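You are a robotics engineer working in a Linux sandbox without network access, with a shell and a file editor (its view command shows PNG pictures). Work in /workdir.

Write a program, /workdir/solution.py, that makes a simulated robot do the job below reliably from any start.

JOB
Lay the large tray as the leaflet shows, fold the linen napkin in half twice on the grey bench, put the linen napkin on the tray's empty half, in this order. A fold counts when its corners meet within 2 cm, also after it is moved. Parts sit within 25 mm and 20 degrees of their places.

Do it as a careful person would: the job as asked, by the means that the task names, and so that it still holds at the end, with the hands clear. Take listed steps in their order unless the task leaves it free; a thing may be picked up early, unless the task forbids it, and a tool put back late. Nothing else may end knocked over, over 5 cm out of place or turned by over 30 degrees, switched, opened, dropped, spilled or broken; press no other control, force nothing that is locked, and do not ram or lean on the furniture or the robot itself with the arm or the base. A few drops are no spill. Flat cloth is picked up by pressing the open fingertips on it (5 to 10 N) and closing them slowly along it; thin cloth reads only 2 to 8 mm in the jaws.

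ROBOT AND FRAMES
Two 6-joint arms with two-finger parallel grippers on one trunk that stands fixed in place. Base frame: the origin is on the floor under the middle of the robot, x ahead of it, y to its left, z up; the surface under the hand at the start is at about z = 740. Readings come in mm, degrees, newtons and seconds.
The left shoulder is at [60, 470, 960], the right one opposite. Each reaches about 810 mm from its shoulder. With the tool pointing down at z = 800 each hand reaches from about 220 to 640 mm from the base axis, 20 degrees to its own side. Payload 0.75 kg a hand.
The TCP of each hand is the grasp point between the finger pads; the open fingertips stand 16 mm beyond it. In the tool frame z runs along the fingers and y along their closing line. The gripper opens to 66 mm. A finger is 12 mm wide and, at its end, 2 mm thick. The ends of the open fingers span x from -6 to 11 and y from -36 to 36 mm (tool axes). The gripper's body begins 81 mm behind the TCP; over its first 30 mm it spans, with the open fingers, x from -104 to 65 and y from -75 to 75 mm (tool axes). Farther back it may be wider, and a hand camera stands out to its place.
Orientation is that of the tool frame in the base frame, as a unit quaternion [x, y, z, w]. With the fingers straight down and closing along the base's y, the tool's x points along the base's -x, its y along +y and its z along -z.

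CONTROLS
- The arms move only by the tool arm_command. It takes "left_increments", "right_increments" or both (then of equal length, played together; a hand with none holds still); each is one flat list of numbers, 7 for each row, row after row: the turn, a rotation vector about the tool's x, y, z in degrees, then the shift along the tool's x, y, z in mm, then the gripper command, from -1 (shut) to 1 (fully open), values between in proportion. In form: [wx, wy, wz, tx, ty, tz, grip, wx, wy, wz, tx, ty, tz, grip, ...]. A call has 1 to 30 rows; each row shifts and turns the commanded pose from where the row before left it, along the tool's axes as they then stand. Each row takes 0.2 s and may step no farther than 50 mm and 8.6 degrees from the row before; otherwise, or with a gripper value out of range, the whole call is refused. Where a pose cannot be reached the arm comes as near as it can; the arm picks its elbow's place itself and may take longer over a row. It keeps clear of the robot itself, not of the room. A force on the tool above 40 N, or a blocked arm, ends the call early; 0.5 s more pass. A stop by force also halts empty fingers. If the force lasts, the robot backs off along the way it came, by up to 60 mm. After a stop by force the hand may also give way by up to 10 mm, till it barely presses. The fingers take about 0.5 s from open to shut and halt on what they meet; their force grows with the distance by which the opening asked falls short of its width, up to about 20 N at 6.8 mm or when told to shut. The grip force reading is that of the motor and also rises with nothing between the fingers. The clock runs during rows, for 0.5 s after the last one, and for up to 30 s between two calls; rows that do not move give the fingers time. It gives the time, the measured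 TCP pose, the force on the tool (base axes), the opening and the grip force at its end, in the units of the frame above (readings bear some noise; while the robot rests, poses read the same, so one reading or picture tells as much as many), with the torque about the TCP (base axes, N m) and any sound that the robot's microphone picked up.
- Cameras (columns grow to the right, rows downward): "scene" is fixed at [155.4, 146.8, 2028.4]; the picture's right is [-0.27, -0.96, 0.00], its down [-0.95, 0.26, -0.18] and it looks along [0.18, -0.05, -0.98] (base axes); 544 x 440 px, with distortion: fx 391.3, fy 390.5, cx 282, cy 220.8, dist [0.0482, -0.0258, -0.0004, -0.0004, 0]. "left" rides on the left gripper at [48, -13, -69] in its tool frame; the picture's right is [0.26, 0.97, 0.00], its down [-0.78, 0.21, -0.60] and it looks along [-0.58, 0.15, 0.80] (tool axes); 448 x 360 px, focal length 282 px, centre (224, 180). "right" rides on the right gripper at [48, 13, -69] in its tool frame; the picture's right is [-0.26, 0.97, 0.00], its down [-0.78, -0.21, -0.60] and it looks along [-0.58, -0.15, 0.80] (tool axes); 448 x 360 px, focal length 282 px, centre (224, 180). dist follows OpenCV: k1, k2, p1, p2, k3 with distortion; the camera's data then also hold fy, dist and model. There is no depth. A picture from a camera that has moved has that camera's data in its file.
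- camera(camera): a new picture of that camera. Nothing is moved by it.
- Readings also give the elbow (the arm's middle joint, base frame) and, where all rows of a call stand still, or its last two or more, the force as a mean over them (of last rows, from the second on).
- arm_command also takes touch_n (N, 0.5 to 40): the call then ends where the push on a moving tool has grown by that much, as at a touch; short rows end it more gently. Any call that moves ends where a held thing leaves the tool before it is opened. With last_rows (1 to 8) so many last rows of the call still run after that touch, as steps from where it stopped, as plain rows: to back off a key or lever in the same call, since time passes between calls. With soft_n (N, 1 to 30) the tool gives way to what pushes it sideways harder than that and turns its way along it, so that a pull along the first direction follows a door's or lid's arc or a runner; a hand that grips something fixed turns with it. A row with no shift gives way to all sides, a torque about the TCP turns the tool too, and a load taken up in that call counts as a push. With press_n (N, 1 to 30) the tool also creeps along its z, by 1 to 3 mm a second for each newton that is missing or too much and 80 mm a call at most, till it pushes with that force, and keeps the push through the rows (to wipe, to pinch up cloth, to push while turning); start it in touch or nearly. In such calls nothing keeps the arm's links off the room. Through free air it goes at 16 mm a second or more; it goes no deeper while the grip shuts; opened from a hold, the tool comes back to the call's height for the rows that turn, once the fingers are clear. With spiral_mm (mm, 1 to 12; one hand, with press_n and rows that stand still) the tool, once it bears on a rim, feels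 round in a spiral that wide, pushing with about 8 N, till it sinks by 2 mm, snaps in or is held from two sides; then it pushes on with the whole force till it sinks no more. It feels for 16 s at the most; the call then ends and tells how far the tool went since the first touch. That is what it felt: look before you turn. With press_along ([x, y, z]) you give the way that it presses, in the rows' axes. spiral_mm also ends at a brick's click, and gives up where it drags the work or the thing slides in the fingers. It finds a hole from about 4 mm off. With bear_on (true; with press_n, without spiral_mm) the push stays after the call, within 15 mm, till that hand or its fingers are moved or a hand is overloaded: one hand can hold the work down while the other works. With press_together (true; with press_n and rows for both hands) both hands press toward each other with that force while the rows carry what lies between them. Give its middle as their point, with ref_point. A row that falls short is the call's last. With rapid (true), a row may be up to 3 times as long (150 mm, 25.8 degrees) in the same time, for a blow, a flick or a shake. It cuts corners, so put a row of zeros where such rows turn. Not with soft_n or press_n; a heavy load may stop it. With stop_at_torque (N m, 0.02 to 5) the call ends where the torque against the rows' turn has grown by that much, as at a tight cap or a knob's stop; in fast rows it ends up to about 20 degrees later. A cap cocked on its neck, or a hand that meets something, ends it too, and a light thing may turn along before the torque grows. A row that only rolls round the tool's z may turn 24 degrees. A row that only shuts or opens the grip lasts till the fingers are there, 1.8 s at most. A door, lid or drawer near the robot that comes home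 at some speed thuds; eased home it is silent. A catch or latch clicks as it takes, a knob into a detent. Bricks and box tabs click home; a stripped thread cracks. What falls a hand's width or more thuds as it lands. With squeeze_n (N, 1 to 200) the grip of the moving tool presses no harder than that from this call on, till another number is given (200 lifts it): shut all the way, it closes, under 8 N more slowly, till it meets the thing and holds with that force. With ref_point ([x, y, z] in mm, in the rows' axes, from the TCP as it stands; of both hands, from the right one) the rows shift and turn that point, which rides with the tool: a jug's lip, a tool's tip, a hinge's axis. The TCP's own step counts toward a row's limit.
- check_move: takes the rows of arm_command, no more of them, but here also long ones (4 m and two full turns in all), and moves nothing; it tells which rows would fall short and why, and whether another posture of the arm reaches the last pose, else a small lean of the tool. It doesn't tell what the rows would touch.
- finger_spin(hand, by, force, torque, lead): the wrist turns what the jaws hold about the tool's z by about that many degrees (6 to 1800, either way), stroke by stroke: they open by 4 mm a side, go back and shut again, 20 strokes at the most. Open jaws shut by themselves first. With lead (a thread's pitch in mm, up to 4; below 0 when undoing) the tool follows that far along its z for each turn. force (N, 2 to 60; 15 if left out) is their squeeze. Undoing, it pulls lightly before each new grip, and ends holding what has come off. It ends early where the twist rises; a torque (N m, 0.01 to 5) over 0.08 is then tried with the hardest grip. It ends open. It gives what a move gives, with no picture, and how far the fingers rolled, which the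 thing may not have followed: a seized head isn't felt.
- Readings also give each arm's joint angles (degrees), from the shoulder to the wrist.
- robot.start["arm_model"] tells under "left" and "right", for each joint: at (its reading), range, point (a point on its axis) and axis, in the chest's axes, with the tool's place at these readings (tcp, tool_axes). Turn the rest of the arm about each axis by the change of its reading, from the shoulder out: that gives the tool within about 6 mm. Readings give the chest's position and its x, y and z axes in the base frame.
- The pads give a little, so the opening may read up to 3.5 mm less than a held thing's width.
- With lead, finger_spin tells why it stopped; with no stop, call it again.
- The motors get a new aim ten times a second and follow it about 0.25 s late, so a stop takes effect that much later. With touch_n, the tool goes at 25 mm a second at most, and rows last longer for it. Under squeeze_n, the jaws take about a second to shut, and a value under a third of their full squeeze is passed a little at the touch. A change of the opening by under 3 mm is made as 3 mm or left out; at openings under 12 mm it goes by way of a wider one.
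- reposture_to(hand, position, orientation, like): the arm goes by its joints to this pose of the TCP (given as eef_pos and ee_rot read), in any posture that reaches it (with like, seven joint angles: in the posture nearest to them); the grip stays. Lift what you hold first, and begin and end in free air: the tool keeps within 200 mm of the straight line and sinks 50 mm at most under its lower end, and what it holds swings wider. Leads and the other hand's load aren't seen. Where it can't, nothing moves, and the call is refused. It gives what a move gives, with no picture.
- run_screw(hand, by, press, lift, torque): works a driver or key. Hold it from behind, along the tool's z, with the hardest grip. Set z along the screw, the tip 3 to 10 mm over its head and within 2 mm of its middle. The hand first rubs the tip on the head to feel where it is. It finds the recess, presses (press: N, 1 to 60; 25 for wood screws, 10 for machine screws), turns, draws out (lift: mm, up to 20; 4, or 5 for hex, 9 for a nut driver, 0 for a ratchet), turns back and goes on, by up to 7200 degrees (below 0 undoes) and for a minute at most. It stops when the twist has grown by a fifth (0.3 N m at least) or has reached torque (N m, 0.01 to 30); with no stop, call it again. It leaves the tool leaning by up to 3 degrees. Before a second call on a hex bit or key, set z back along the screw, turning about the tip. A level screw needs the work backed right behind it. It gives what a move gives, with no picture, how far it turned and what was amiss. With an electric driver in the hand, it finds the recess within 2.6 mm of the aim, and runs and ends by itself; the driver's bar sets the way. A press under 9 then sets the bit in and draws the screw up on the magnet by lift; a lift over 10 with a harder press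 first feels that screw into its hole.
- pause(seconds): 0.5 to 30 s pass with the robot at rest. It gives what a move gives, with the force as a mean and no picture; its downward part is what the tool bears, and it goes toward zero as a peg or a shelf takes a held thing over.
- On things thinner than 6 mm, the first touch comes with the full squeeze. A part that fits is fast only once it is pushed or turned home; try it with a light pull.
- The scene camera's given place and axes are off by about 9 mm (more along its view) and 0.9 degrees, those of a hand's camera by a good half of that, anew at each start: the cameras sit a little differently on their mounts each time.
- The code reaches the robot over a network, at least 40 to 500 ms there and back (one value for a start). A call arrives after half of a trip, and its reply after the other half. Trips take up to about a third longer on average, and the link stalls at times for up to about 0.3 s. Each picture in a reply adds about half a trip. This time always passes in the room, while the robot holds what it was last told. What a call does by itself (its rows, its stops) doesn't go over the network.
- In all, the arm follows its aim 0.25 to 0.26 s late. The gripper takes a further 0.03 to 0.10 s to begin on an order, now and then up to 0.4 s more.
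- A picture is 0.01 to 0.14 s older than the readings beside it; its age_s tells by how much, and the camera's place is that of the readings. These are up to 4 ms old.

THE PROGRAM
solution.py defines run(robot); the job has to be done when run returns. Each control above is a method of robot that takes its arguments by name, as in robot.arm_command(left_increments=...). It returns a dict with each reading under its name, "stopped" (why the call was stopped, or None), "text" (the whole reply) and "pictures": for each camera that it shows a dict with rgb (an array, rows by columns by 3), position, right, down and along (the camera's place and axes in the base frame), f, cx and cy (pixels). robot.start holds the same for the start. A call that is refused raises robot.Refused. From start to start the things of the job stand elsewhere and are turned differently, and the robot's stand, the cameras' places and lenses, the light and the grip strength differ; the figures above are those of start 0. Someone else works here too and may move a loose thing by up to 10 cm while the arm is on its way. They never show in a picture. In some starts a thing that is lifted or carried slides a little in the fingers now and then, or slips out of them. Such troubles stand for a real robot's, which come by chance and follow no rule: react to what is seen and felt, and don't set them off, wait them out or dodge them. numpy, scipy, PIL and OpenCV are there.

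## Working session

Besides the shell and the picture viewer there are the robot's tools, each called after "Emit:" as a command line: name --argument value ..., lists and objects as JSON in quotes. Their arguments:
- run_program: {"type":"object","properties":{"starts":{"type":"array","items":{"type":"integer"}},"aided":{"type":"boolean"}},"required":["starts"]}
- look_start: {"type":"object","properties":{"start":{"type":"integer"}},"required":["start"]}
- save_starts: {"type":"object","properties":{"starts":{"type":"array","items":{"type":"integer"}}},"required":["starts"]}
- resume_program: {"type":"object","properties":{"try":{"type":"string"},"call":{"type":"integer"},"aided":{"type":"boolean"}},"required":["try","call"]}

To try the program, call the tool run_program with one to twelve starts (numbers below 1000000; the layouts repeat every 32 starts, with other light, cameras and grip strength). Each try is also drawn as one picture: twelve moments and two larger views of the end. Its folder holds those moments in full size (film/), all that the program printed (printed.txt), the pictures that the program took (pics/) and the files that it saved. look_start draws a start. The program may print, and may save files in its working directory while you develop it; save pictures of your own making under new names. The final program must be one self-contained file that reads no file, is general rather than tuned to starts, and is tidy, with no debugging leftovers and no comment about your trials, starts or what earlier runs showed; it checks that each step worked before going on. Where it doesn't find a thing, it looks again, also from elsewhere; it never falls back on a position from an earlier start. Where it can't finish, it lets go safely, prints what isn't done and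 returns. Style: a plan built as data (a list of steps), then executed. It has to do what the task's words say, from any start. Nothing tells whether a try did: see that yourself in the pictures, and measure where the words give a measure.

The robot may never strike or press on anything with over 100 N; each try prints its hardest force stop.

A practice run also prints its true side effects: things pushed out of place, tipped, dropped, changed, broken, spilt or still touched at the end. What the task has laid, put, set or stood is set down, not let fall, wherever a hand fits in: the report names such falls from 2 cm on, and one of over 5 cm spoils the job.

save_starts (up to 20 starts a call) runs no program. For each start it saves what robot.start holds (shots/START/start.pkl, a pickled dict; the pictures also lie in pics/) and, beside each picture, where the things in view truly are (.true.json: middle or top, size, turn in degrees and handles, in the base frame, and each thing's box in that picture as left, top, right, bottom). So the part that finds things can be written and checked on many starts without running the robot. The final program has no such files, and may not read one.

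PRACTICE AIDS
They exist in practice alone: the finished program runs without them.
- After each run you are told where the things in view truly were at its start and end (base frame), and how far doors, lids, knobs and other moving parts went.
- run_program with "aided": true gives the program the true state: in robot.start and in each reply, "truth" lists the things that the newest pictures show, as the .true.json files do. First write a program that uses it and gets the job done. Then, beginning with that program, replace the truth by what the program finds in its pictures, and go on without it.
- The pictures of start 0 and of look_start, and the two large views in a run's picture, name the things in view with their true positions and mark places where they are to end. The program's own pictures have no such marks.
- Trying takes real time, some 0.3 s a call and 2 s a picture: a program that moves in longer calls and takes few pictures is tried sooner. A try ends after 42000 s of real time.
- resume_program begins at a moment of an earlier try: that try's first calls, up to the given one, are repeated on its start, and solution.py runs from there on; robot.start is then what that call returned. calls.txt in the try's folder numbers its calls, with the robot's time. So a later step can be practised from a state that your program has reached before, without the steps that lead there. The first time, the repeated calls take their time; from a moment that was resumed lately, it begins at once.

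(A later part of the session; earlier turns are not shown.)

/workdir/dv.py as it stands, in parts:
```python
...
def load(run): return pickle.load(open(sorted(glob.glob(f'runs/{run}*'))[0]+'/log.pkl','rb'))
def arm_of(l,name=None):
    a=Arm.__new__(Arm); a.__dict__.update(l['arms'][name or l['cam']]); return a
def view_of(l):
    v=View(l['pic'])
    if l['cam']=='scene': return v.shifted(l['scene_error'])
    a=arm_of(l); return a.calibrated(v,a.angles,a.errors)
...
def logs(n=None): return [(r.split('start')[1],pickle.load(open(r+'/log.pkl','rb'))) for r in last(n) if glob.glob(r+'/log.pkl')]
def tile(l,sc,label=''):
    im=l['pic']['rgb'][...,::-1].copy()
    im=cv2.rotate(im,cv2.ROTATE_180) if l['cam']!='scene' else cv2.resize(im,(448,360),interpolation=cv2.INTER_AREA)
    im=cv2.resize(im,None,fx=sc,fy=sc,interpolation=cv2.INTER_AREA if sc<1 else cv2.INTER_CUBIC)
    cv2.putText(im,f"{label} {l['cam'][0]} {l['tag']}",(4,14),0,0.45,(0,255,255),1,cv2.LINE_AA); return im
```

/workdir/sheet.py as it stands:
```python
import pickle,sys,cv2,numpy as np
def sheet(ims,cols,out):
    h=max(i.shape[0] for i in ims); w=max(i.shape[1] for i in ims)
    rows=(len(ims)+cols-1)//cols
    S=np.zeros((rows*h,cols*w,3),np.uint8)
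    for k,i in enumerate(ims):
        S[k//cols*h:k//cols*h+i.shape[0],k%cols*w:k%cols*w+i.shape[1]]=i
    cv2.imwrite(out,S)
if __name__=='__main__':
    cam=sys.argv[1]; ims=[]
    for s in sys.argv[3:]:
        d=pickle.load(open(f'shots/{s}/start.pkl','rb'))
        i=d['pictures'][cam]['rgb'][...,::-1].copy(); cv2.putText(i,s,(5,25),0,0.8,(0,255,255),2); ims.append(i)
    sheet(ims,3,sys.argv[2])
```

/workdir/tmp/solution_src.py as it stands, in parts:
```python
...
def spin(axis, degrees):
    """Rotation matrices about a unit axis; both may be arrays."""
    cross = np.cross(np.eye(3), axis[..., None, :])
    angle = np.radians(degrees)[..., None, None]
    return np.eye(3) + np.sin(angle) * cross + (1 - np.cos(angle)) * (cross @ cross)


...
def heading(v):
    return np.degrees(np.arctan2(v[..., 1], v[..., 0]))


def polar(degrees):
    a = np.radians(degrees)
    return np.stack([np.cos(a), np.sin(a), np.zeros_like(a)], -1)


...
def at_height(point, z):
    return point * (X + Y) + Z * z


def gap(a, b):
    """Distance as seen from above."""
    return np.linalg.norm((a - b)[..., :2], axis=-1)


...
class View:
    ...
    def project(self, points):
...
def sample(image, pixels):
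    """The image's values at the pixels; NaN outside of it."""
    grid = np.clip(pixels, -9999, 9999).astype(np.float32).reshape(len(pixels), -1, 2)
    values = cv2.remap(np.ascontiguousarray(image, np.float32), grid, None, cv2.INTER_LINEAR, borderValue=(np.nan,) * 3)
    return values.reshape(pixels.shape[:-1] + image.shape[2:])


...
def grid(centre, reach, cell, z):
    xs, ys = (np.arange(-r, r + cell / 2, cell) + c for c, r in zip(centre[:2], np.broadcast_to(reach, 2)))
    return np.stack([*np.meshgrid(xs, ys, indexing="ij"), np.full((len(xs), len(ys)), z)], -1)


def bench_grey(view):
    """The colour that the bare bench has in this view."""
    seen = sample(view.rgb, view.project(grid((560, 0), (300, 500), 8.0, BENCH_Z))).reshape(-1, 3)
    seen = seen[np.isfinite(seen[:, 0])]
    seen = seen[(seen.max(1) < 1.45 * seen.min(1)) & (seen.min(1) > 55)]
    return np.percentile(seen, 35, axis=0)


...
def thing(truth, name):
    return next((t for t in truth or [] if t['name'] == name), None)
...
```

View /workdir/tmp/a.png

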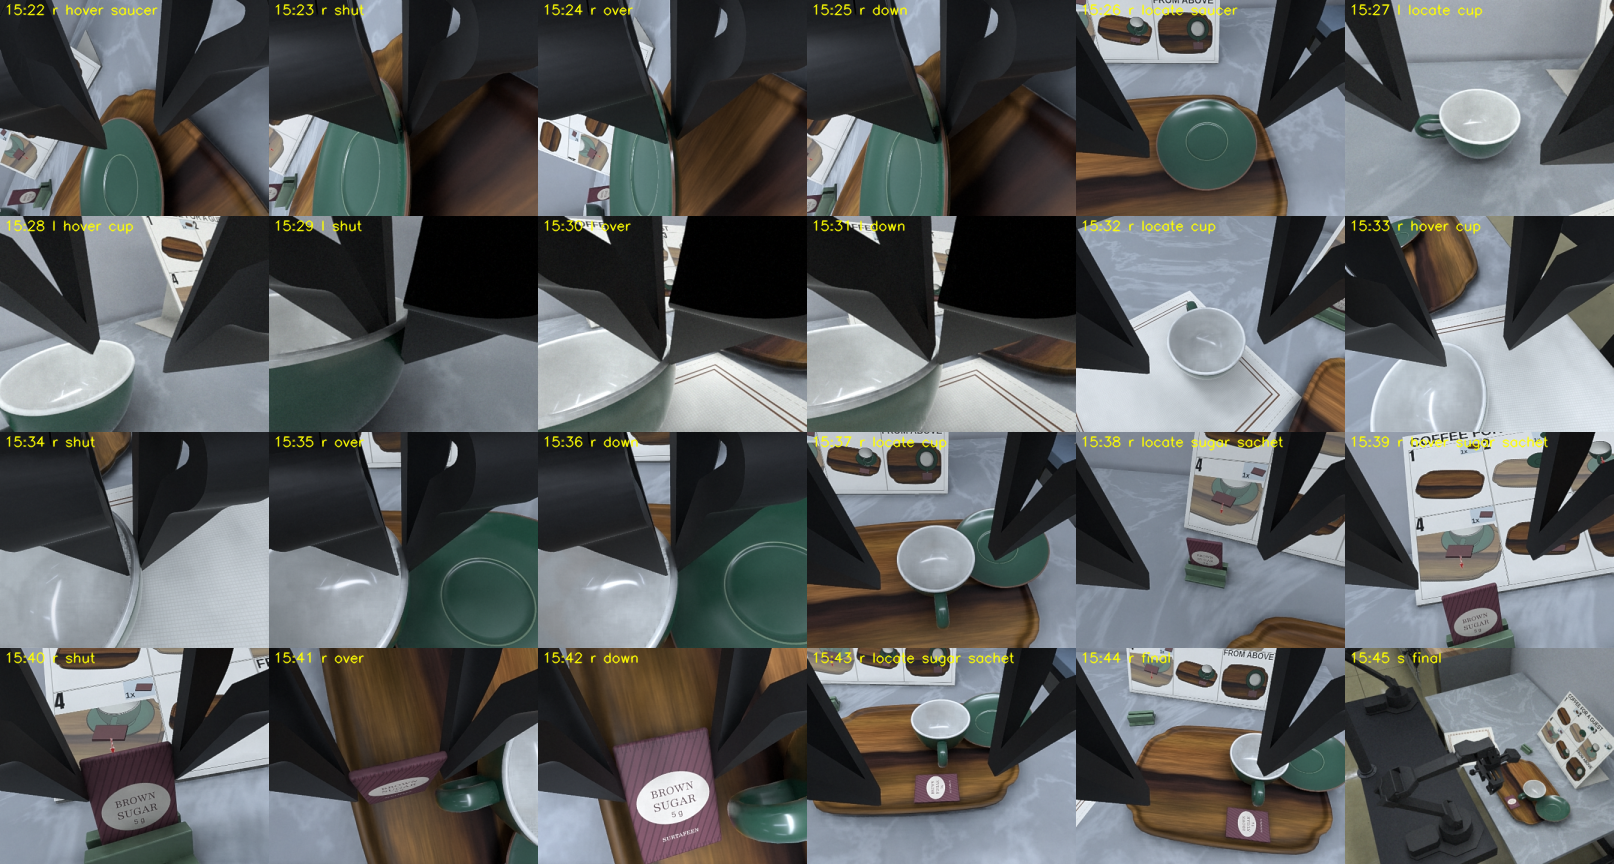

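```bash
cd /workdir && cat > an12.py <<'E'
from dv import *
NAMES={'saucer':'green saucer','cup':'green cup','sachet':'sugar sachet'}
for s,L in logs(sys.argv[1]):
    out=[]; cur=None
    for i,l in enumerate(L):
        if l['tag'].startswith('hover'): cur=l['tag'].split()[-1]
        if l['tag'] in ('shut','over','down'):
            t=thing(l['truth'],NAMES[cur]); a=arm_of(l); p,m=a.pose
            if not t: continue
            rel=(np.array(t['centre'])-p)@m
            if l['tag']=='shut': r0=rel; z0=t['centre'][2]-p[2]; w0=a.width
            elif l['tag']=='over': out.append(f"{cur[:3]}/{l['cam'][0]} d={np.round(rel-r0).astype(int)} tilt{t['tilt']} w{w0}>{a.width}")
    print(s,' | '.join(out))
E
python3 an12.py 028; python3 - <<'E'
import pickle,glob,json
L=pickle.load(open('/workdir/runs/028_start7/log.pkl','rb'))
for t in L[0]['truth'] or L[9]['truth']: print(t)
E
```

```text
0 sau/l d=[  0 -12   8] tilt3 w6.7>5.1 | sau/r d=[ 1 12  7] tilt4 w6.1>4.8 | cup/l d=[ 1  1 -2] tilt2 w6.4>6.4 | cup/r d=[ 2 -3  0] tilt2 w4.5>4.5 | sac/r d=[0 4 1] tilt32 w49.6>49.6
1 sau/l d=[  1 -10   7] tilt2 w5.6>4.5 | sau/r d=[0 9 5] tilt3 w5.2>4.6 | cup/l d=[0 0 1] tilt1 w4.6>4.6 | cup/r d=[3 0 0] tilt2 w3.6>3.6 | sac/r d=[-2 -1  0] tilt21 w49.6>49.6
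2 sau/l d=[ 3 13 10] tilt4 w5.6>4.8 | sau/r d=[ 5 14 12] tilt2 w7.0>4.4 | cup/l d=[-2 -4 26] tilt4 w4.2>3.6 | cup/r d=[ 3 -2 -2] tilt2 w4.8>4.8 | sac/r d=[ 1 -7  0] tilt26 w49.6>49.6
3 sau/l d=[-3 11  6] tilt3 w5.9>5.0 | sau/r d=[ 0 10  7] tilt2 w5.3>4.6 | cup/l d=[ 2 -2  1] tilt4 w5.0>5.0 | cup/r d=[2 3 1] tilt1 w4.3>4.3 | sac/r d=[-3 -2 -3] tilt45 w51.8>49.5 | sac/r d=[ 0 -1  0] tilt0 w49.5>49.5
4 sau/r d=[ 9 -8  4] tilt5 w4.6>4.6 | cup/l d=[-2 -2  1] tilt0 w3.5>3.5 | cup/r d=[-4 -5  1] tilt1 w3.5>3.5 | sac/r d=[ 6 -6 -1] tilt23 w49.6>49.6 | sac/r d=[0 0 0] tilt0 w49.3>49.3 | sac/r d=[1 0 1] tilt1 w49.6>49.6 | sac/l d=[-1  0  0] tilt1 w49.3>49.3 | sac/r d=[0 1 0] tilt0 w49.3>49.3 | sac/r d=[0 0 0] tilt0 w49.6>49.6 | sac/l d=[1 1 0] tilt0 w49.6>49.6 | sac/r d=[1 0 0] tilt0 w49.3>49.3 | sac/r d=[1 0 0] tilt1 w49.6>49.6
5 sau/l d=[ 0 10  5] tilt2 w5.3>4.4 | sau/r d=[ 2 18 12] tilt3 w7.3>4.4 | cup/l d=[ 0  0 -1] tilt2 w4.2>4.2 | cup/r d=[-6  5  1] tilt4 w4.6>4.6 | sac/r d=[-2 -6 -3] tilt22 w49.5>49.5
6 sau/r d=[-3 13  5] tilt3 w5.0>4.5 | cup/l d=[ 1  0 -2] tilt1 w4.6>4.6 | cup/r d=[-1 -5  4] tilt2 w4.6>4.6 | sac/r d=[-5 -1  0] tilt21 w49.6>49.6 | sac/r d=[2 3 1] tilt1 w49.6>49.6
7 sau/r d=[ 1 -9  5] tilt5 w6.1>4.5 | cup/r d=[-3 14 -3] tilt1 w6.2>6.2 | sac/r d=[ 6 10  0] tilt32 w49.6>49.6 | sac/l d=[0 0 0] tilt0 w49.8>49.8 | sac/r d=[ 2  3 -3] tilt179 w49.4>49.4
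8 sau/r d=[-10  -7   7] tilt1 w5.7>4.5 | sau/r d=[ 1 10  7] tilt5 w6.0>4.2 | cup/l d=[-2 -1  6] tilt3 w3.9>3.6 | cup/r d=[ 5 -8  0] tilt2 w4.8>4.8 | sac/r d=[ -6 -12   0] tilt27 w49.5>49.5
9 sau/l d=[ 0 11  7] tilt4 w6.8>4.9 | sau/r d=[  4 -21  11] tilt4 w8.0>4.6 | cup/l d=[ 1 -1  8] tilt4 w3.4>3.4 | cup/r d=[ 8 -4  1] tilt1 w4.6>4.6 | sac/r d=[9 5 2] tilt33 w49.8>49.8 | sac/r d=[0 0 0] tilt1 w49.4>49.4 | sac/l d=[ 0  0 -1] tilt0 w49.8>49.8 | sac/l d=[-1 -1 -1] tilt0 w49.8>49.8 | sac/l d=[-23  -3  31] tilt0 w49.8>32.7 | sac/l d=[0 0 0] tilt1 w49.4>49.4 | sac/l d=[-1  0  0] tilt0 w49.8>49.8 | sac/l d=[-1  0  0] tilt0 w49.8>49.8 | sac/r d=[0 0 0] tilt0 w49.8>49.8
11 sau/l d=[ 1 10  7] tilt2 w6.1>4.9 | sau/r d=[ 1 17 12] tilt4 w8.0>4.6 | cup/l d=[ 0  0 -1] tilt1 w3.8>3.8 | cup/r d=[ 0  3 -2] tilt1 w3.4>3.4 | sac/r d=[ 1  3 -2] tilt20 w49.4>49.4
15 sau/l d=[  1 -11   4] tilt4 w5.7>4.3 | sau/r d=[-2 16 19] tilt2 w7.1>4.2 | sau/r d=[  0 -10   1] tilt2 w5.3>4.6 | cup/l d=[13 -4 26] tilt1 w4.3>3.4 | cup/r d=[ 6 -3 10] tilt4 w4.5>4.2 | sac/r d=[-13   6   5] tilt67 w49.7>49.7
{'name': 'green saucer', 'centre': [338.0, 184.0, 751.0], 'size': [153.0, 153.0, 21.0], 'yaw': -86.0, 'tilt': 0, 'foot_top_z': [740.0, 761.0]}
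{'name': 'green cup', 'centre': [524.0, 92.0, 771.0], 'size': [137.0, 104.0, 63.0], 'yaw': -37.0, 'tilt': 0, 'foot_top_z': [740.0, 803.0], 'handles': [[575.0, 55.0, 777.0]]}
{'name': 'sugar sachet', 'centre': [629.0, -354.0, 781.0], 'size': [50.0, 72.0, 5.0], 'yaw': -80.0, 'tilt': 90, 'foot_top_z': [745.0, 817.0]}
{'name': 'linen napkin', 'centre': [450.0, -150.0, 740.0], 'corners': [[305.0, -15.0, 740.0], [315.0, -295.0, 740.0], [595.0, -285.0, 740.0], [585.0, -5.0, 740.0]], 'top_z': 740.0, 'own_corners': [[305.0, -15.0, 740.0], [315.0, -295.0, 740.0], [595.0, -285.0, 740.0], [585.0, -5.0, 740.0]], 'lies_open': 1.0}
{'name': 'grey bench', 'top': [610.0, -250.0, 740.0], 'size': [1280.0, 720.0], 'yaw': -90.0}
{'name': "tray's empty half", 'top': [440.0, -432.0, 748.0], 'size': [174.0, 190.0], 'yaw': -90.0}
{'name': 'large wooden tray', 'centre': [440.0, -515.0, 748.0], 'size': [381.0, 266.0, 16.0], 'yaw': -90.0, 'tilt': 0, 'foot_top_z': [740.0, 756.0]}
```

```bash
cd /workdir
cat > an13.py <<'E'
from dv import *
D={}
rng=np.random.default_rng(0)
def add(n,v,pts,g):
    c=sample(v.rgb,v.project(pts)); c=c[np.isfinite(c[:,0])]
    if len(c): D.setdefault(n,[]).append((c+3)/(g+3))
for s,L in logs('028'):
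    for l in L:
        if not l['tag'].startswith(('locate','start','final')): continue
        v=view_of(l); g=bench_grey(v); T=l['truth']; a=rng.uniform(0,360,60); r=rng.uniform(0,1,60)[:,None]
        t=thing(T,'green saucer'); c=thing(T,'green cup')
        if t and (not c or gap(np.array(c['centre']),np.array(t['centre']))>100) and 'saucer' in l['tag']: add('saucer',v,t['centre']+polar(a)*r*65,g)
        if c and 'cup' in l['tag']:
            m=np.array(c['centre'])-polar(c['yaw'])*16.5; add('cupin',v,m+Z*31+polar(a)*r*45,g); add('wall',v,m+Z*5+polar(heading(v.origin-m)+a/4-45)*46,g)
        t=thing(T,'sugar sachet')
        if t and 'sachet' in l['tag']:
            if t['tilt']>80 and t['tilt']<100: add('sachet',v,t['centre']+Z*30+polar(t['yaw'])*(r-.5)*40,g); add('holder',v,t['centre']-Z*28+polar(t['yaw'])*(r-.5)*50+polar(t['yaw']-90)*20,g)
            else: add('sachet',v,t['centre']+polar(t['yaw']+90)*30*np.sign(a-180)[:,None]+polar(t['yaw'])*(r-.5)*40,g)
        t=thing(T,'large wooden tray')
        if t and 'tray' in l['tag']: add('tray',v,t['centre']+polar(a)*r*120,g)
        t=thing(T,'linen napkin')
        if t and t['lies_open']>.95 and 'start' in l['tag']: add('napkin',v,t['centre']+polar(a)*r*100,g)
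        if l['cam']!='scene': D.setdefault('finger',[]).append((v.rgb[280:340:4,10:40:4].reshape(-1,3)+3)/(g+3))
im=np.full((700,1400,3),255,np.uint8); cols=dict(saucer=(0,140,0),cupin=(200,200,0),wall=(0,255,0),sachet=(200,0,200),holder=(0,200,200),tray=(0,100,200),napkin=(255,0,0),finger=(0,0,0))
for n,c in D.items():
    c=np.log(np.concatenate(c)); f=np.c_[c[:,0]-c[:,1],c[:,2]-c[:,1],c.mean(1)]
    print(n,len(f),*[np.percentile(f[:,k],[5,25,50,75,95]).round(2).tolist() for k in range(3)])
    for p in f[rng.permutation(len(f))[:1200]]:
        cv2.circle(im,(int(350+p[0]*250),int(250-p[1]*250)),1,cols[n],-1); cv2.circle(im,(int(1050+p[0]*250),int(250-p[2]*150)),1,cols[n],-1)
cv2.imwrite('tmp/a.png',im)
E
python3 an13.py
```

```text
Traceback (most recent call last):
  File "/workdir/an13.py", line 10, in <module>
    v=view_of(l); g=bench_grey(v); T=l['truth']; a=rng.uniform(0,360,60); r=rng.uniform(0,1,60)[:,None]
                    ~~~~~~~~~~^^^
  File "solution_src", line 372, in bench_grey
IndexError: index -1 is out of bounds for axis 0 with size 0
```

View /workdir/tmp/a.png

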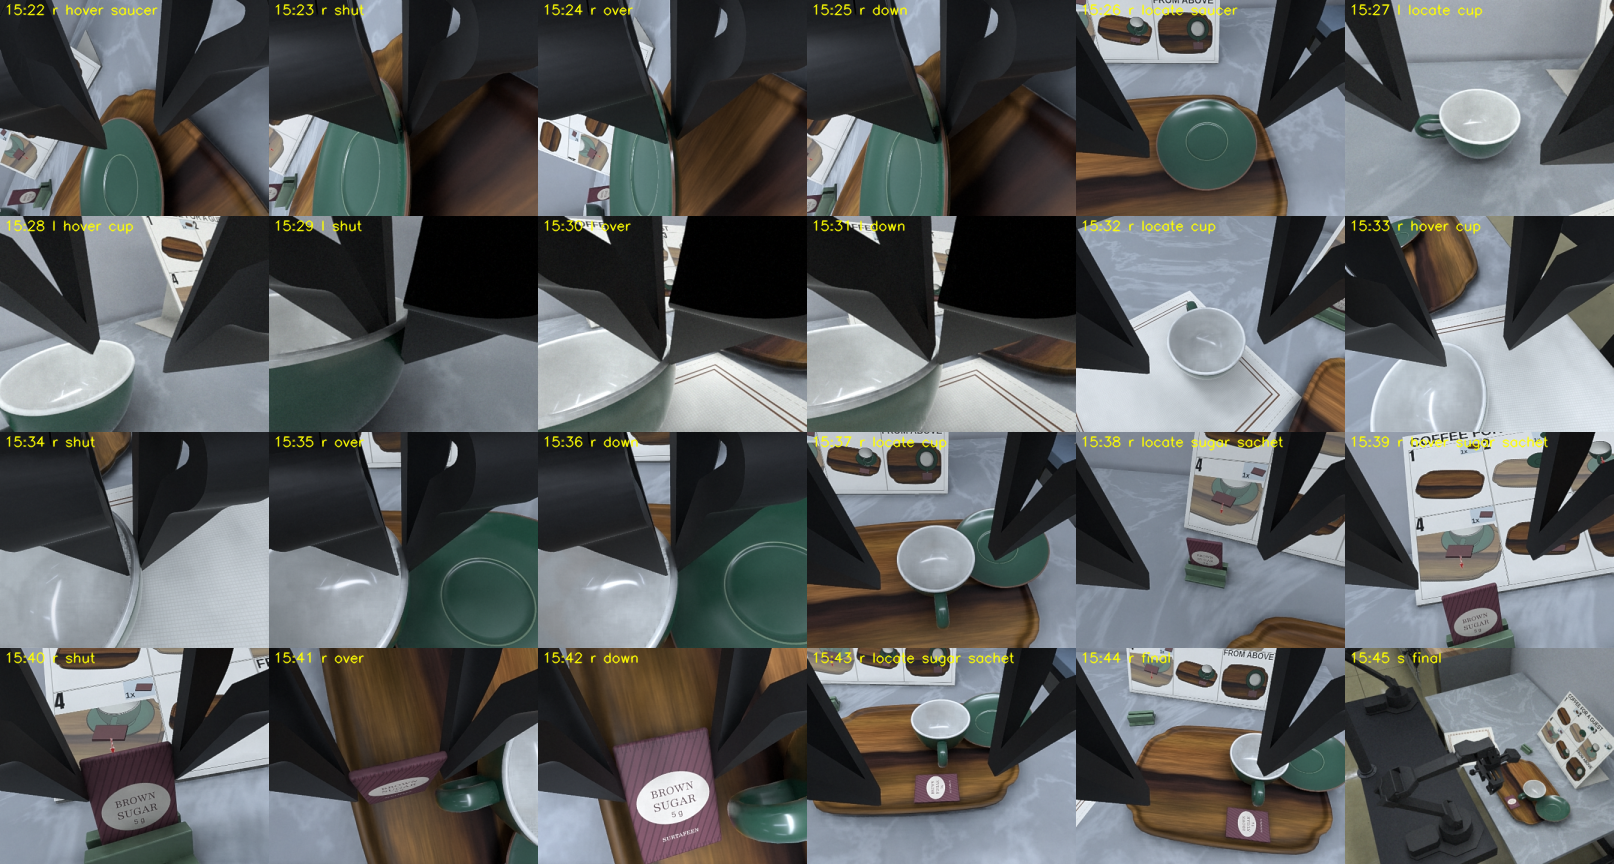

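```bash
cd /workdir && sed -i 's/g=bench_grey(v);/g=np.full(3,100.);/' an13.py && sed -i "s/        if l\['cam'\]!='scene': D/        if 'start' in l['tag'] or l['tag'][-3:] in ('cup','cer') and l['cam']=='left': D.setdefault('bench',[]).append(np.tile(bench_grey(v)\/100,(20,1)))\n        if l['cam']!='scene': D/; s/finger=(0,0,0)/finger=(0,0,0),bench=(0,0,255)/" an13.py && python3 an13.py
```

```text
napkin 720 [-0.08, -0.04, -0.01, 0.03, 0.05] [-0.07, -0.04, -0.02, -0.0, 0.04] [0.59, 0.66, 0.68, 0.74, 0.85]
bench 720 [-0.11, -0.07, -0.06, -0.02, 0.08] [-0.03, 0.03, 0.04, 0.06, 0.11] [0.06, 0.18, 0.2, 0.31, 0.49]
tray 711 [0.2, 0.3, 0.35, 0.39, 0.44] [-0.68, -0.57, -0.48, -0.32, -0.04] [-1.17, -0.7, -0.4, -0.24, -0.08]
finger 16680 [-0.19, -0.09, -0.03, 0.0, 0.09] [-0.1, -0.03, 0.01, 0.08, 0.17] [-1.86, -1.5, -0.88, 0.11, 0.48]
saucer 2040 [-0.51, -0.45, -0.41, -0.36, -0.22] [-0.22, -0.18, -0.15, -0.11, -0.07] [-0.65, -0.54, -0.46, -0.34, -0.1]
cupin 2160 [-0.09, -0.04, -0.02, 0.0, 0.04] [-0.08, -0.04, -0.01, 0.01, 0.05] [0.18, 0.29, 0.38, 0.48, 0.65]
wall 2160 [-0.64, -0.23, -0.07, -0.01, 0.03] [-0.27, -0.09, -0.04, 0.0, 0.07] [-1.41, -0.49, -0.02, 0.3, 0.62]
sachet 2700 [0.02, 0.35, 0.41, 0.45, 0.51] [-0.04, 0.05, 0.1, 0.14, 0.19] [-0.78, -0.5, -0.37, -0.2, 0.26]
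holder 720 [-0.31, -0.27, -0.22, -0.15, -0.01] [-0.29, -0.23, -0.2, -0.14, -0.01] [-0.67, -0.5, -0.39, -0.3, -0.05]
```

View /workdir/tmp/a.png

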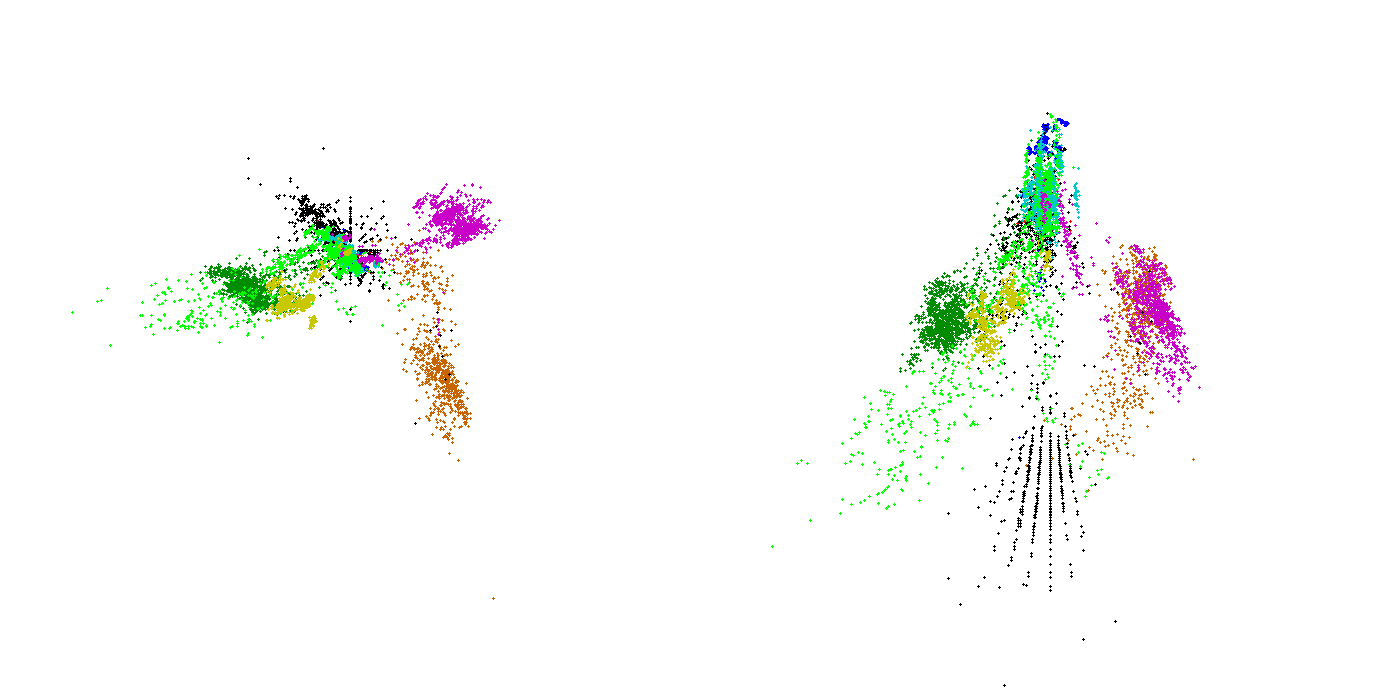

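```bash
cd /workdir && cat > an14.py <<'E'
from dv import *
ims=[]; acc=[]
for s,L in logs('028'):
    for l in L:
        t=thing(l['truth'],'large wooden tray')
        if not t or l['cam']=='scene' or not l['tag'].startswith(('final','locate tray','locate saucer')): continue
        v=view_of(l); g=grid((0,0),(160,220),0.5,0)[::-1,::-1]@spin(Z,t['yaw']+90).T+at_height(np.array(t['centre']),754)
        acc.append(sample(v.rgb,v.project(g)))
m=np.array(acc); m[m.max(-1)<40]=np.nan; im=np.nan_to_num(np.nanmedian(m,0))[...,::-1].astype(np.uint8).copy()
for k in range(-200,201,50): cv2.line(im,(440+2*k,0),(440+2*k,641),(0,255,255),1); cv2.line(im,(0,320+2*k),(881,320+2*k),(0,255,255),1)
L=dict(logs('028'))
ims=[im]
for s,i in (('7',18),('15',27),('7',23)):
    ims.append(cv2.resize(tile(L[s][i],1.0),(881,641)))
sheet(ims,2,'tmp/a.png')
E
python3 an14.py 2>&1 | tail -3; python3 - <<'E'
import json,glob
for n in range(16):
    T={}
    for f in glob.glob(f'/workdir/shots/{n}/pics/*.true.json'):
        d=json.load(open(f)); d=d if isinstance(d,list) else d.get('things',d)
        for t in d: T[t['name']]=t
    g=lambda k:(T[k].get('centre') or T[k].get('top'))[:2]+[T[k]['yaw']] if k in T else None
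    print(n,'leaf',g('leaflet'),'tray',g('large wooden tray'),'sach',g('sugar sachet'),'bench',g('grey bench'),T['grey bench']['size'],[k for k in T if k not in('leaflet','large wooden tray','sugar sachet','grey bench','green cup','green saucer','linen napkin',"tray's empty half",'sugar holder')])
E
```

```text
/workdir/an14.py:9: RuntimeWarning: All-NaN slice encountered
  m=np.array(acc); m[m.max(-1)<40]=np.nan; im=np.nan_to_num(np.nanmedian(m,0))[...,::-1].astype(np.uint8).copy()
0 leaf [737.0, -483.0, -98.0] tray [390.0, -415.0, -90.0] sach [566.0, -303.0, -78.0] bench [560.0, -150.0, -90.0] [1280.0, 720.0] ['microwave timer dial']
1 leaf [806.0, -377.0, -96.0] tray [440.0, -415.0, -90.0] sach [635.0, -357.0, -95.0] bench [610.0, -150.0, -90.0] [1280.0, 720.0] ['microwave timer dial', 'microwave power dial']
2 leaf None tray None sach [629.0, -267.0, -84.0] bench [610.0, -50.0, -90.0] [1280.0, 720.0] ['microwave timer dial', 'microwave power dial', 'brass finial']
3 leaf [756.0, -176.0, -99.0] tray [390.0, -165.0, -90.0] sach [572.0, -59.0, -113.0] bench [560.0, 100.0, -90.0] [1280.0, 720.0] []
4 leaf None tray [440.0, -465.0, -90.0] sach [649.0, -346.0, -92.0] bench [610.0, -200.0, -90.0] [1280.0, 720.0] []
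5 leaf None tray [390.0, -365.0, -90.0] sach [581.0, -113.0, -66.0] bench [560.0, -100.0, -90.0] [1280.0, 720.0] ['microwave timer dial']
6 leaf None tray [440.0, -465.0, -90.0] sach [625.0, -276.0, -76.0] bench [610.0, -200.0, -90.0] [1280.0, 720.0] []
7 leaf None tray [440.0, -515.0, -90.0] sach [629.0, -354.0, -80.0] bench [610.0, -250.0, -90.0] [1280.0, 720.0] []
8 leaf [813.0, -317.0, -84.0] tray [440.0, -415.0, -90.0] sach [624.0, -261.0, -106.0] bench [610.0, -150.0, -90.0] [1280.0, 720.0] []
9 leaf None tray None sach [629.0, -223.0, -75.0] bench [610.0, -50.0, -90.0] [1280.0, 720.0] []
10 leaf [732.0, -438.0, -92.0] tray [390.0, -415.0, -90.0] sach [582.0, -230.0, -88.0] bench [560.0, -150.0, -90.0] [1280.0, 720.0] []
11 leaf [733.0, -239.0, -95.0] tray [390.0, -365.0, -90.0] sach [566.0, -218.0, -94.0] bench [560.0, -100.0, -90.0] [1280.0, 720.0] []
12 leaf [818.0, -313.0, -98.0] tray [440.0, -465.0, -90.0] sach [632.0, -337.0, -81.0] bench [610.0, -200.0, -90.0] [1280.0, 720.0] []
13 leaf [811.0, -412.0, -85.0] tray [440.0, -465.0, -90.0] sach [652.0, -294.0, -103.0] bench [610.0, -200.0, -90.0] [1280.0, 720.0] []
14 leaf None tray [390.0, -415.0, -90.0] sach [579.0, -360.0, -71.0] bench [560.0, -150.0, -90.0] [1280.0, 720.0] []
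15 leaf None tray None sach [621.0, -116.0, -87.0] bench [610.0, -50.0, -90.0] [1280.0, 720.0] ['brass finial']
```

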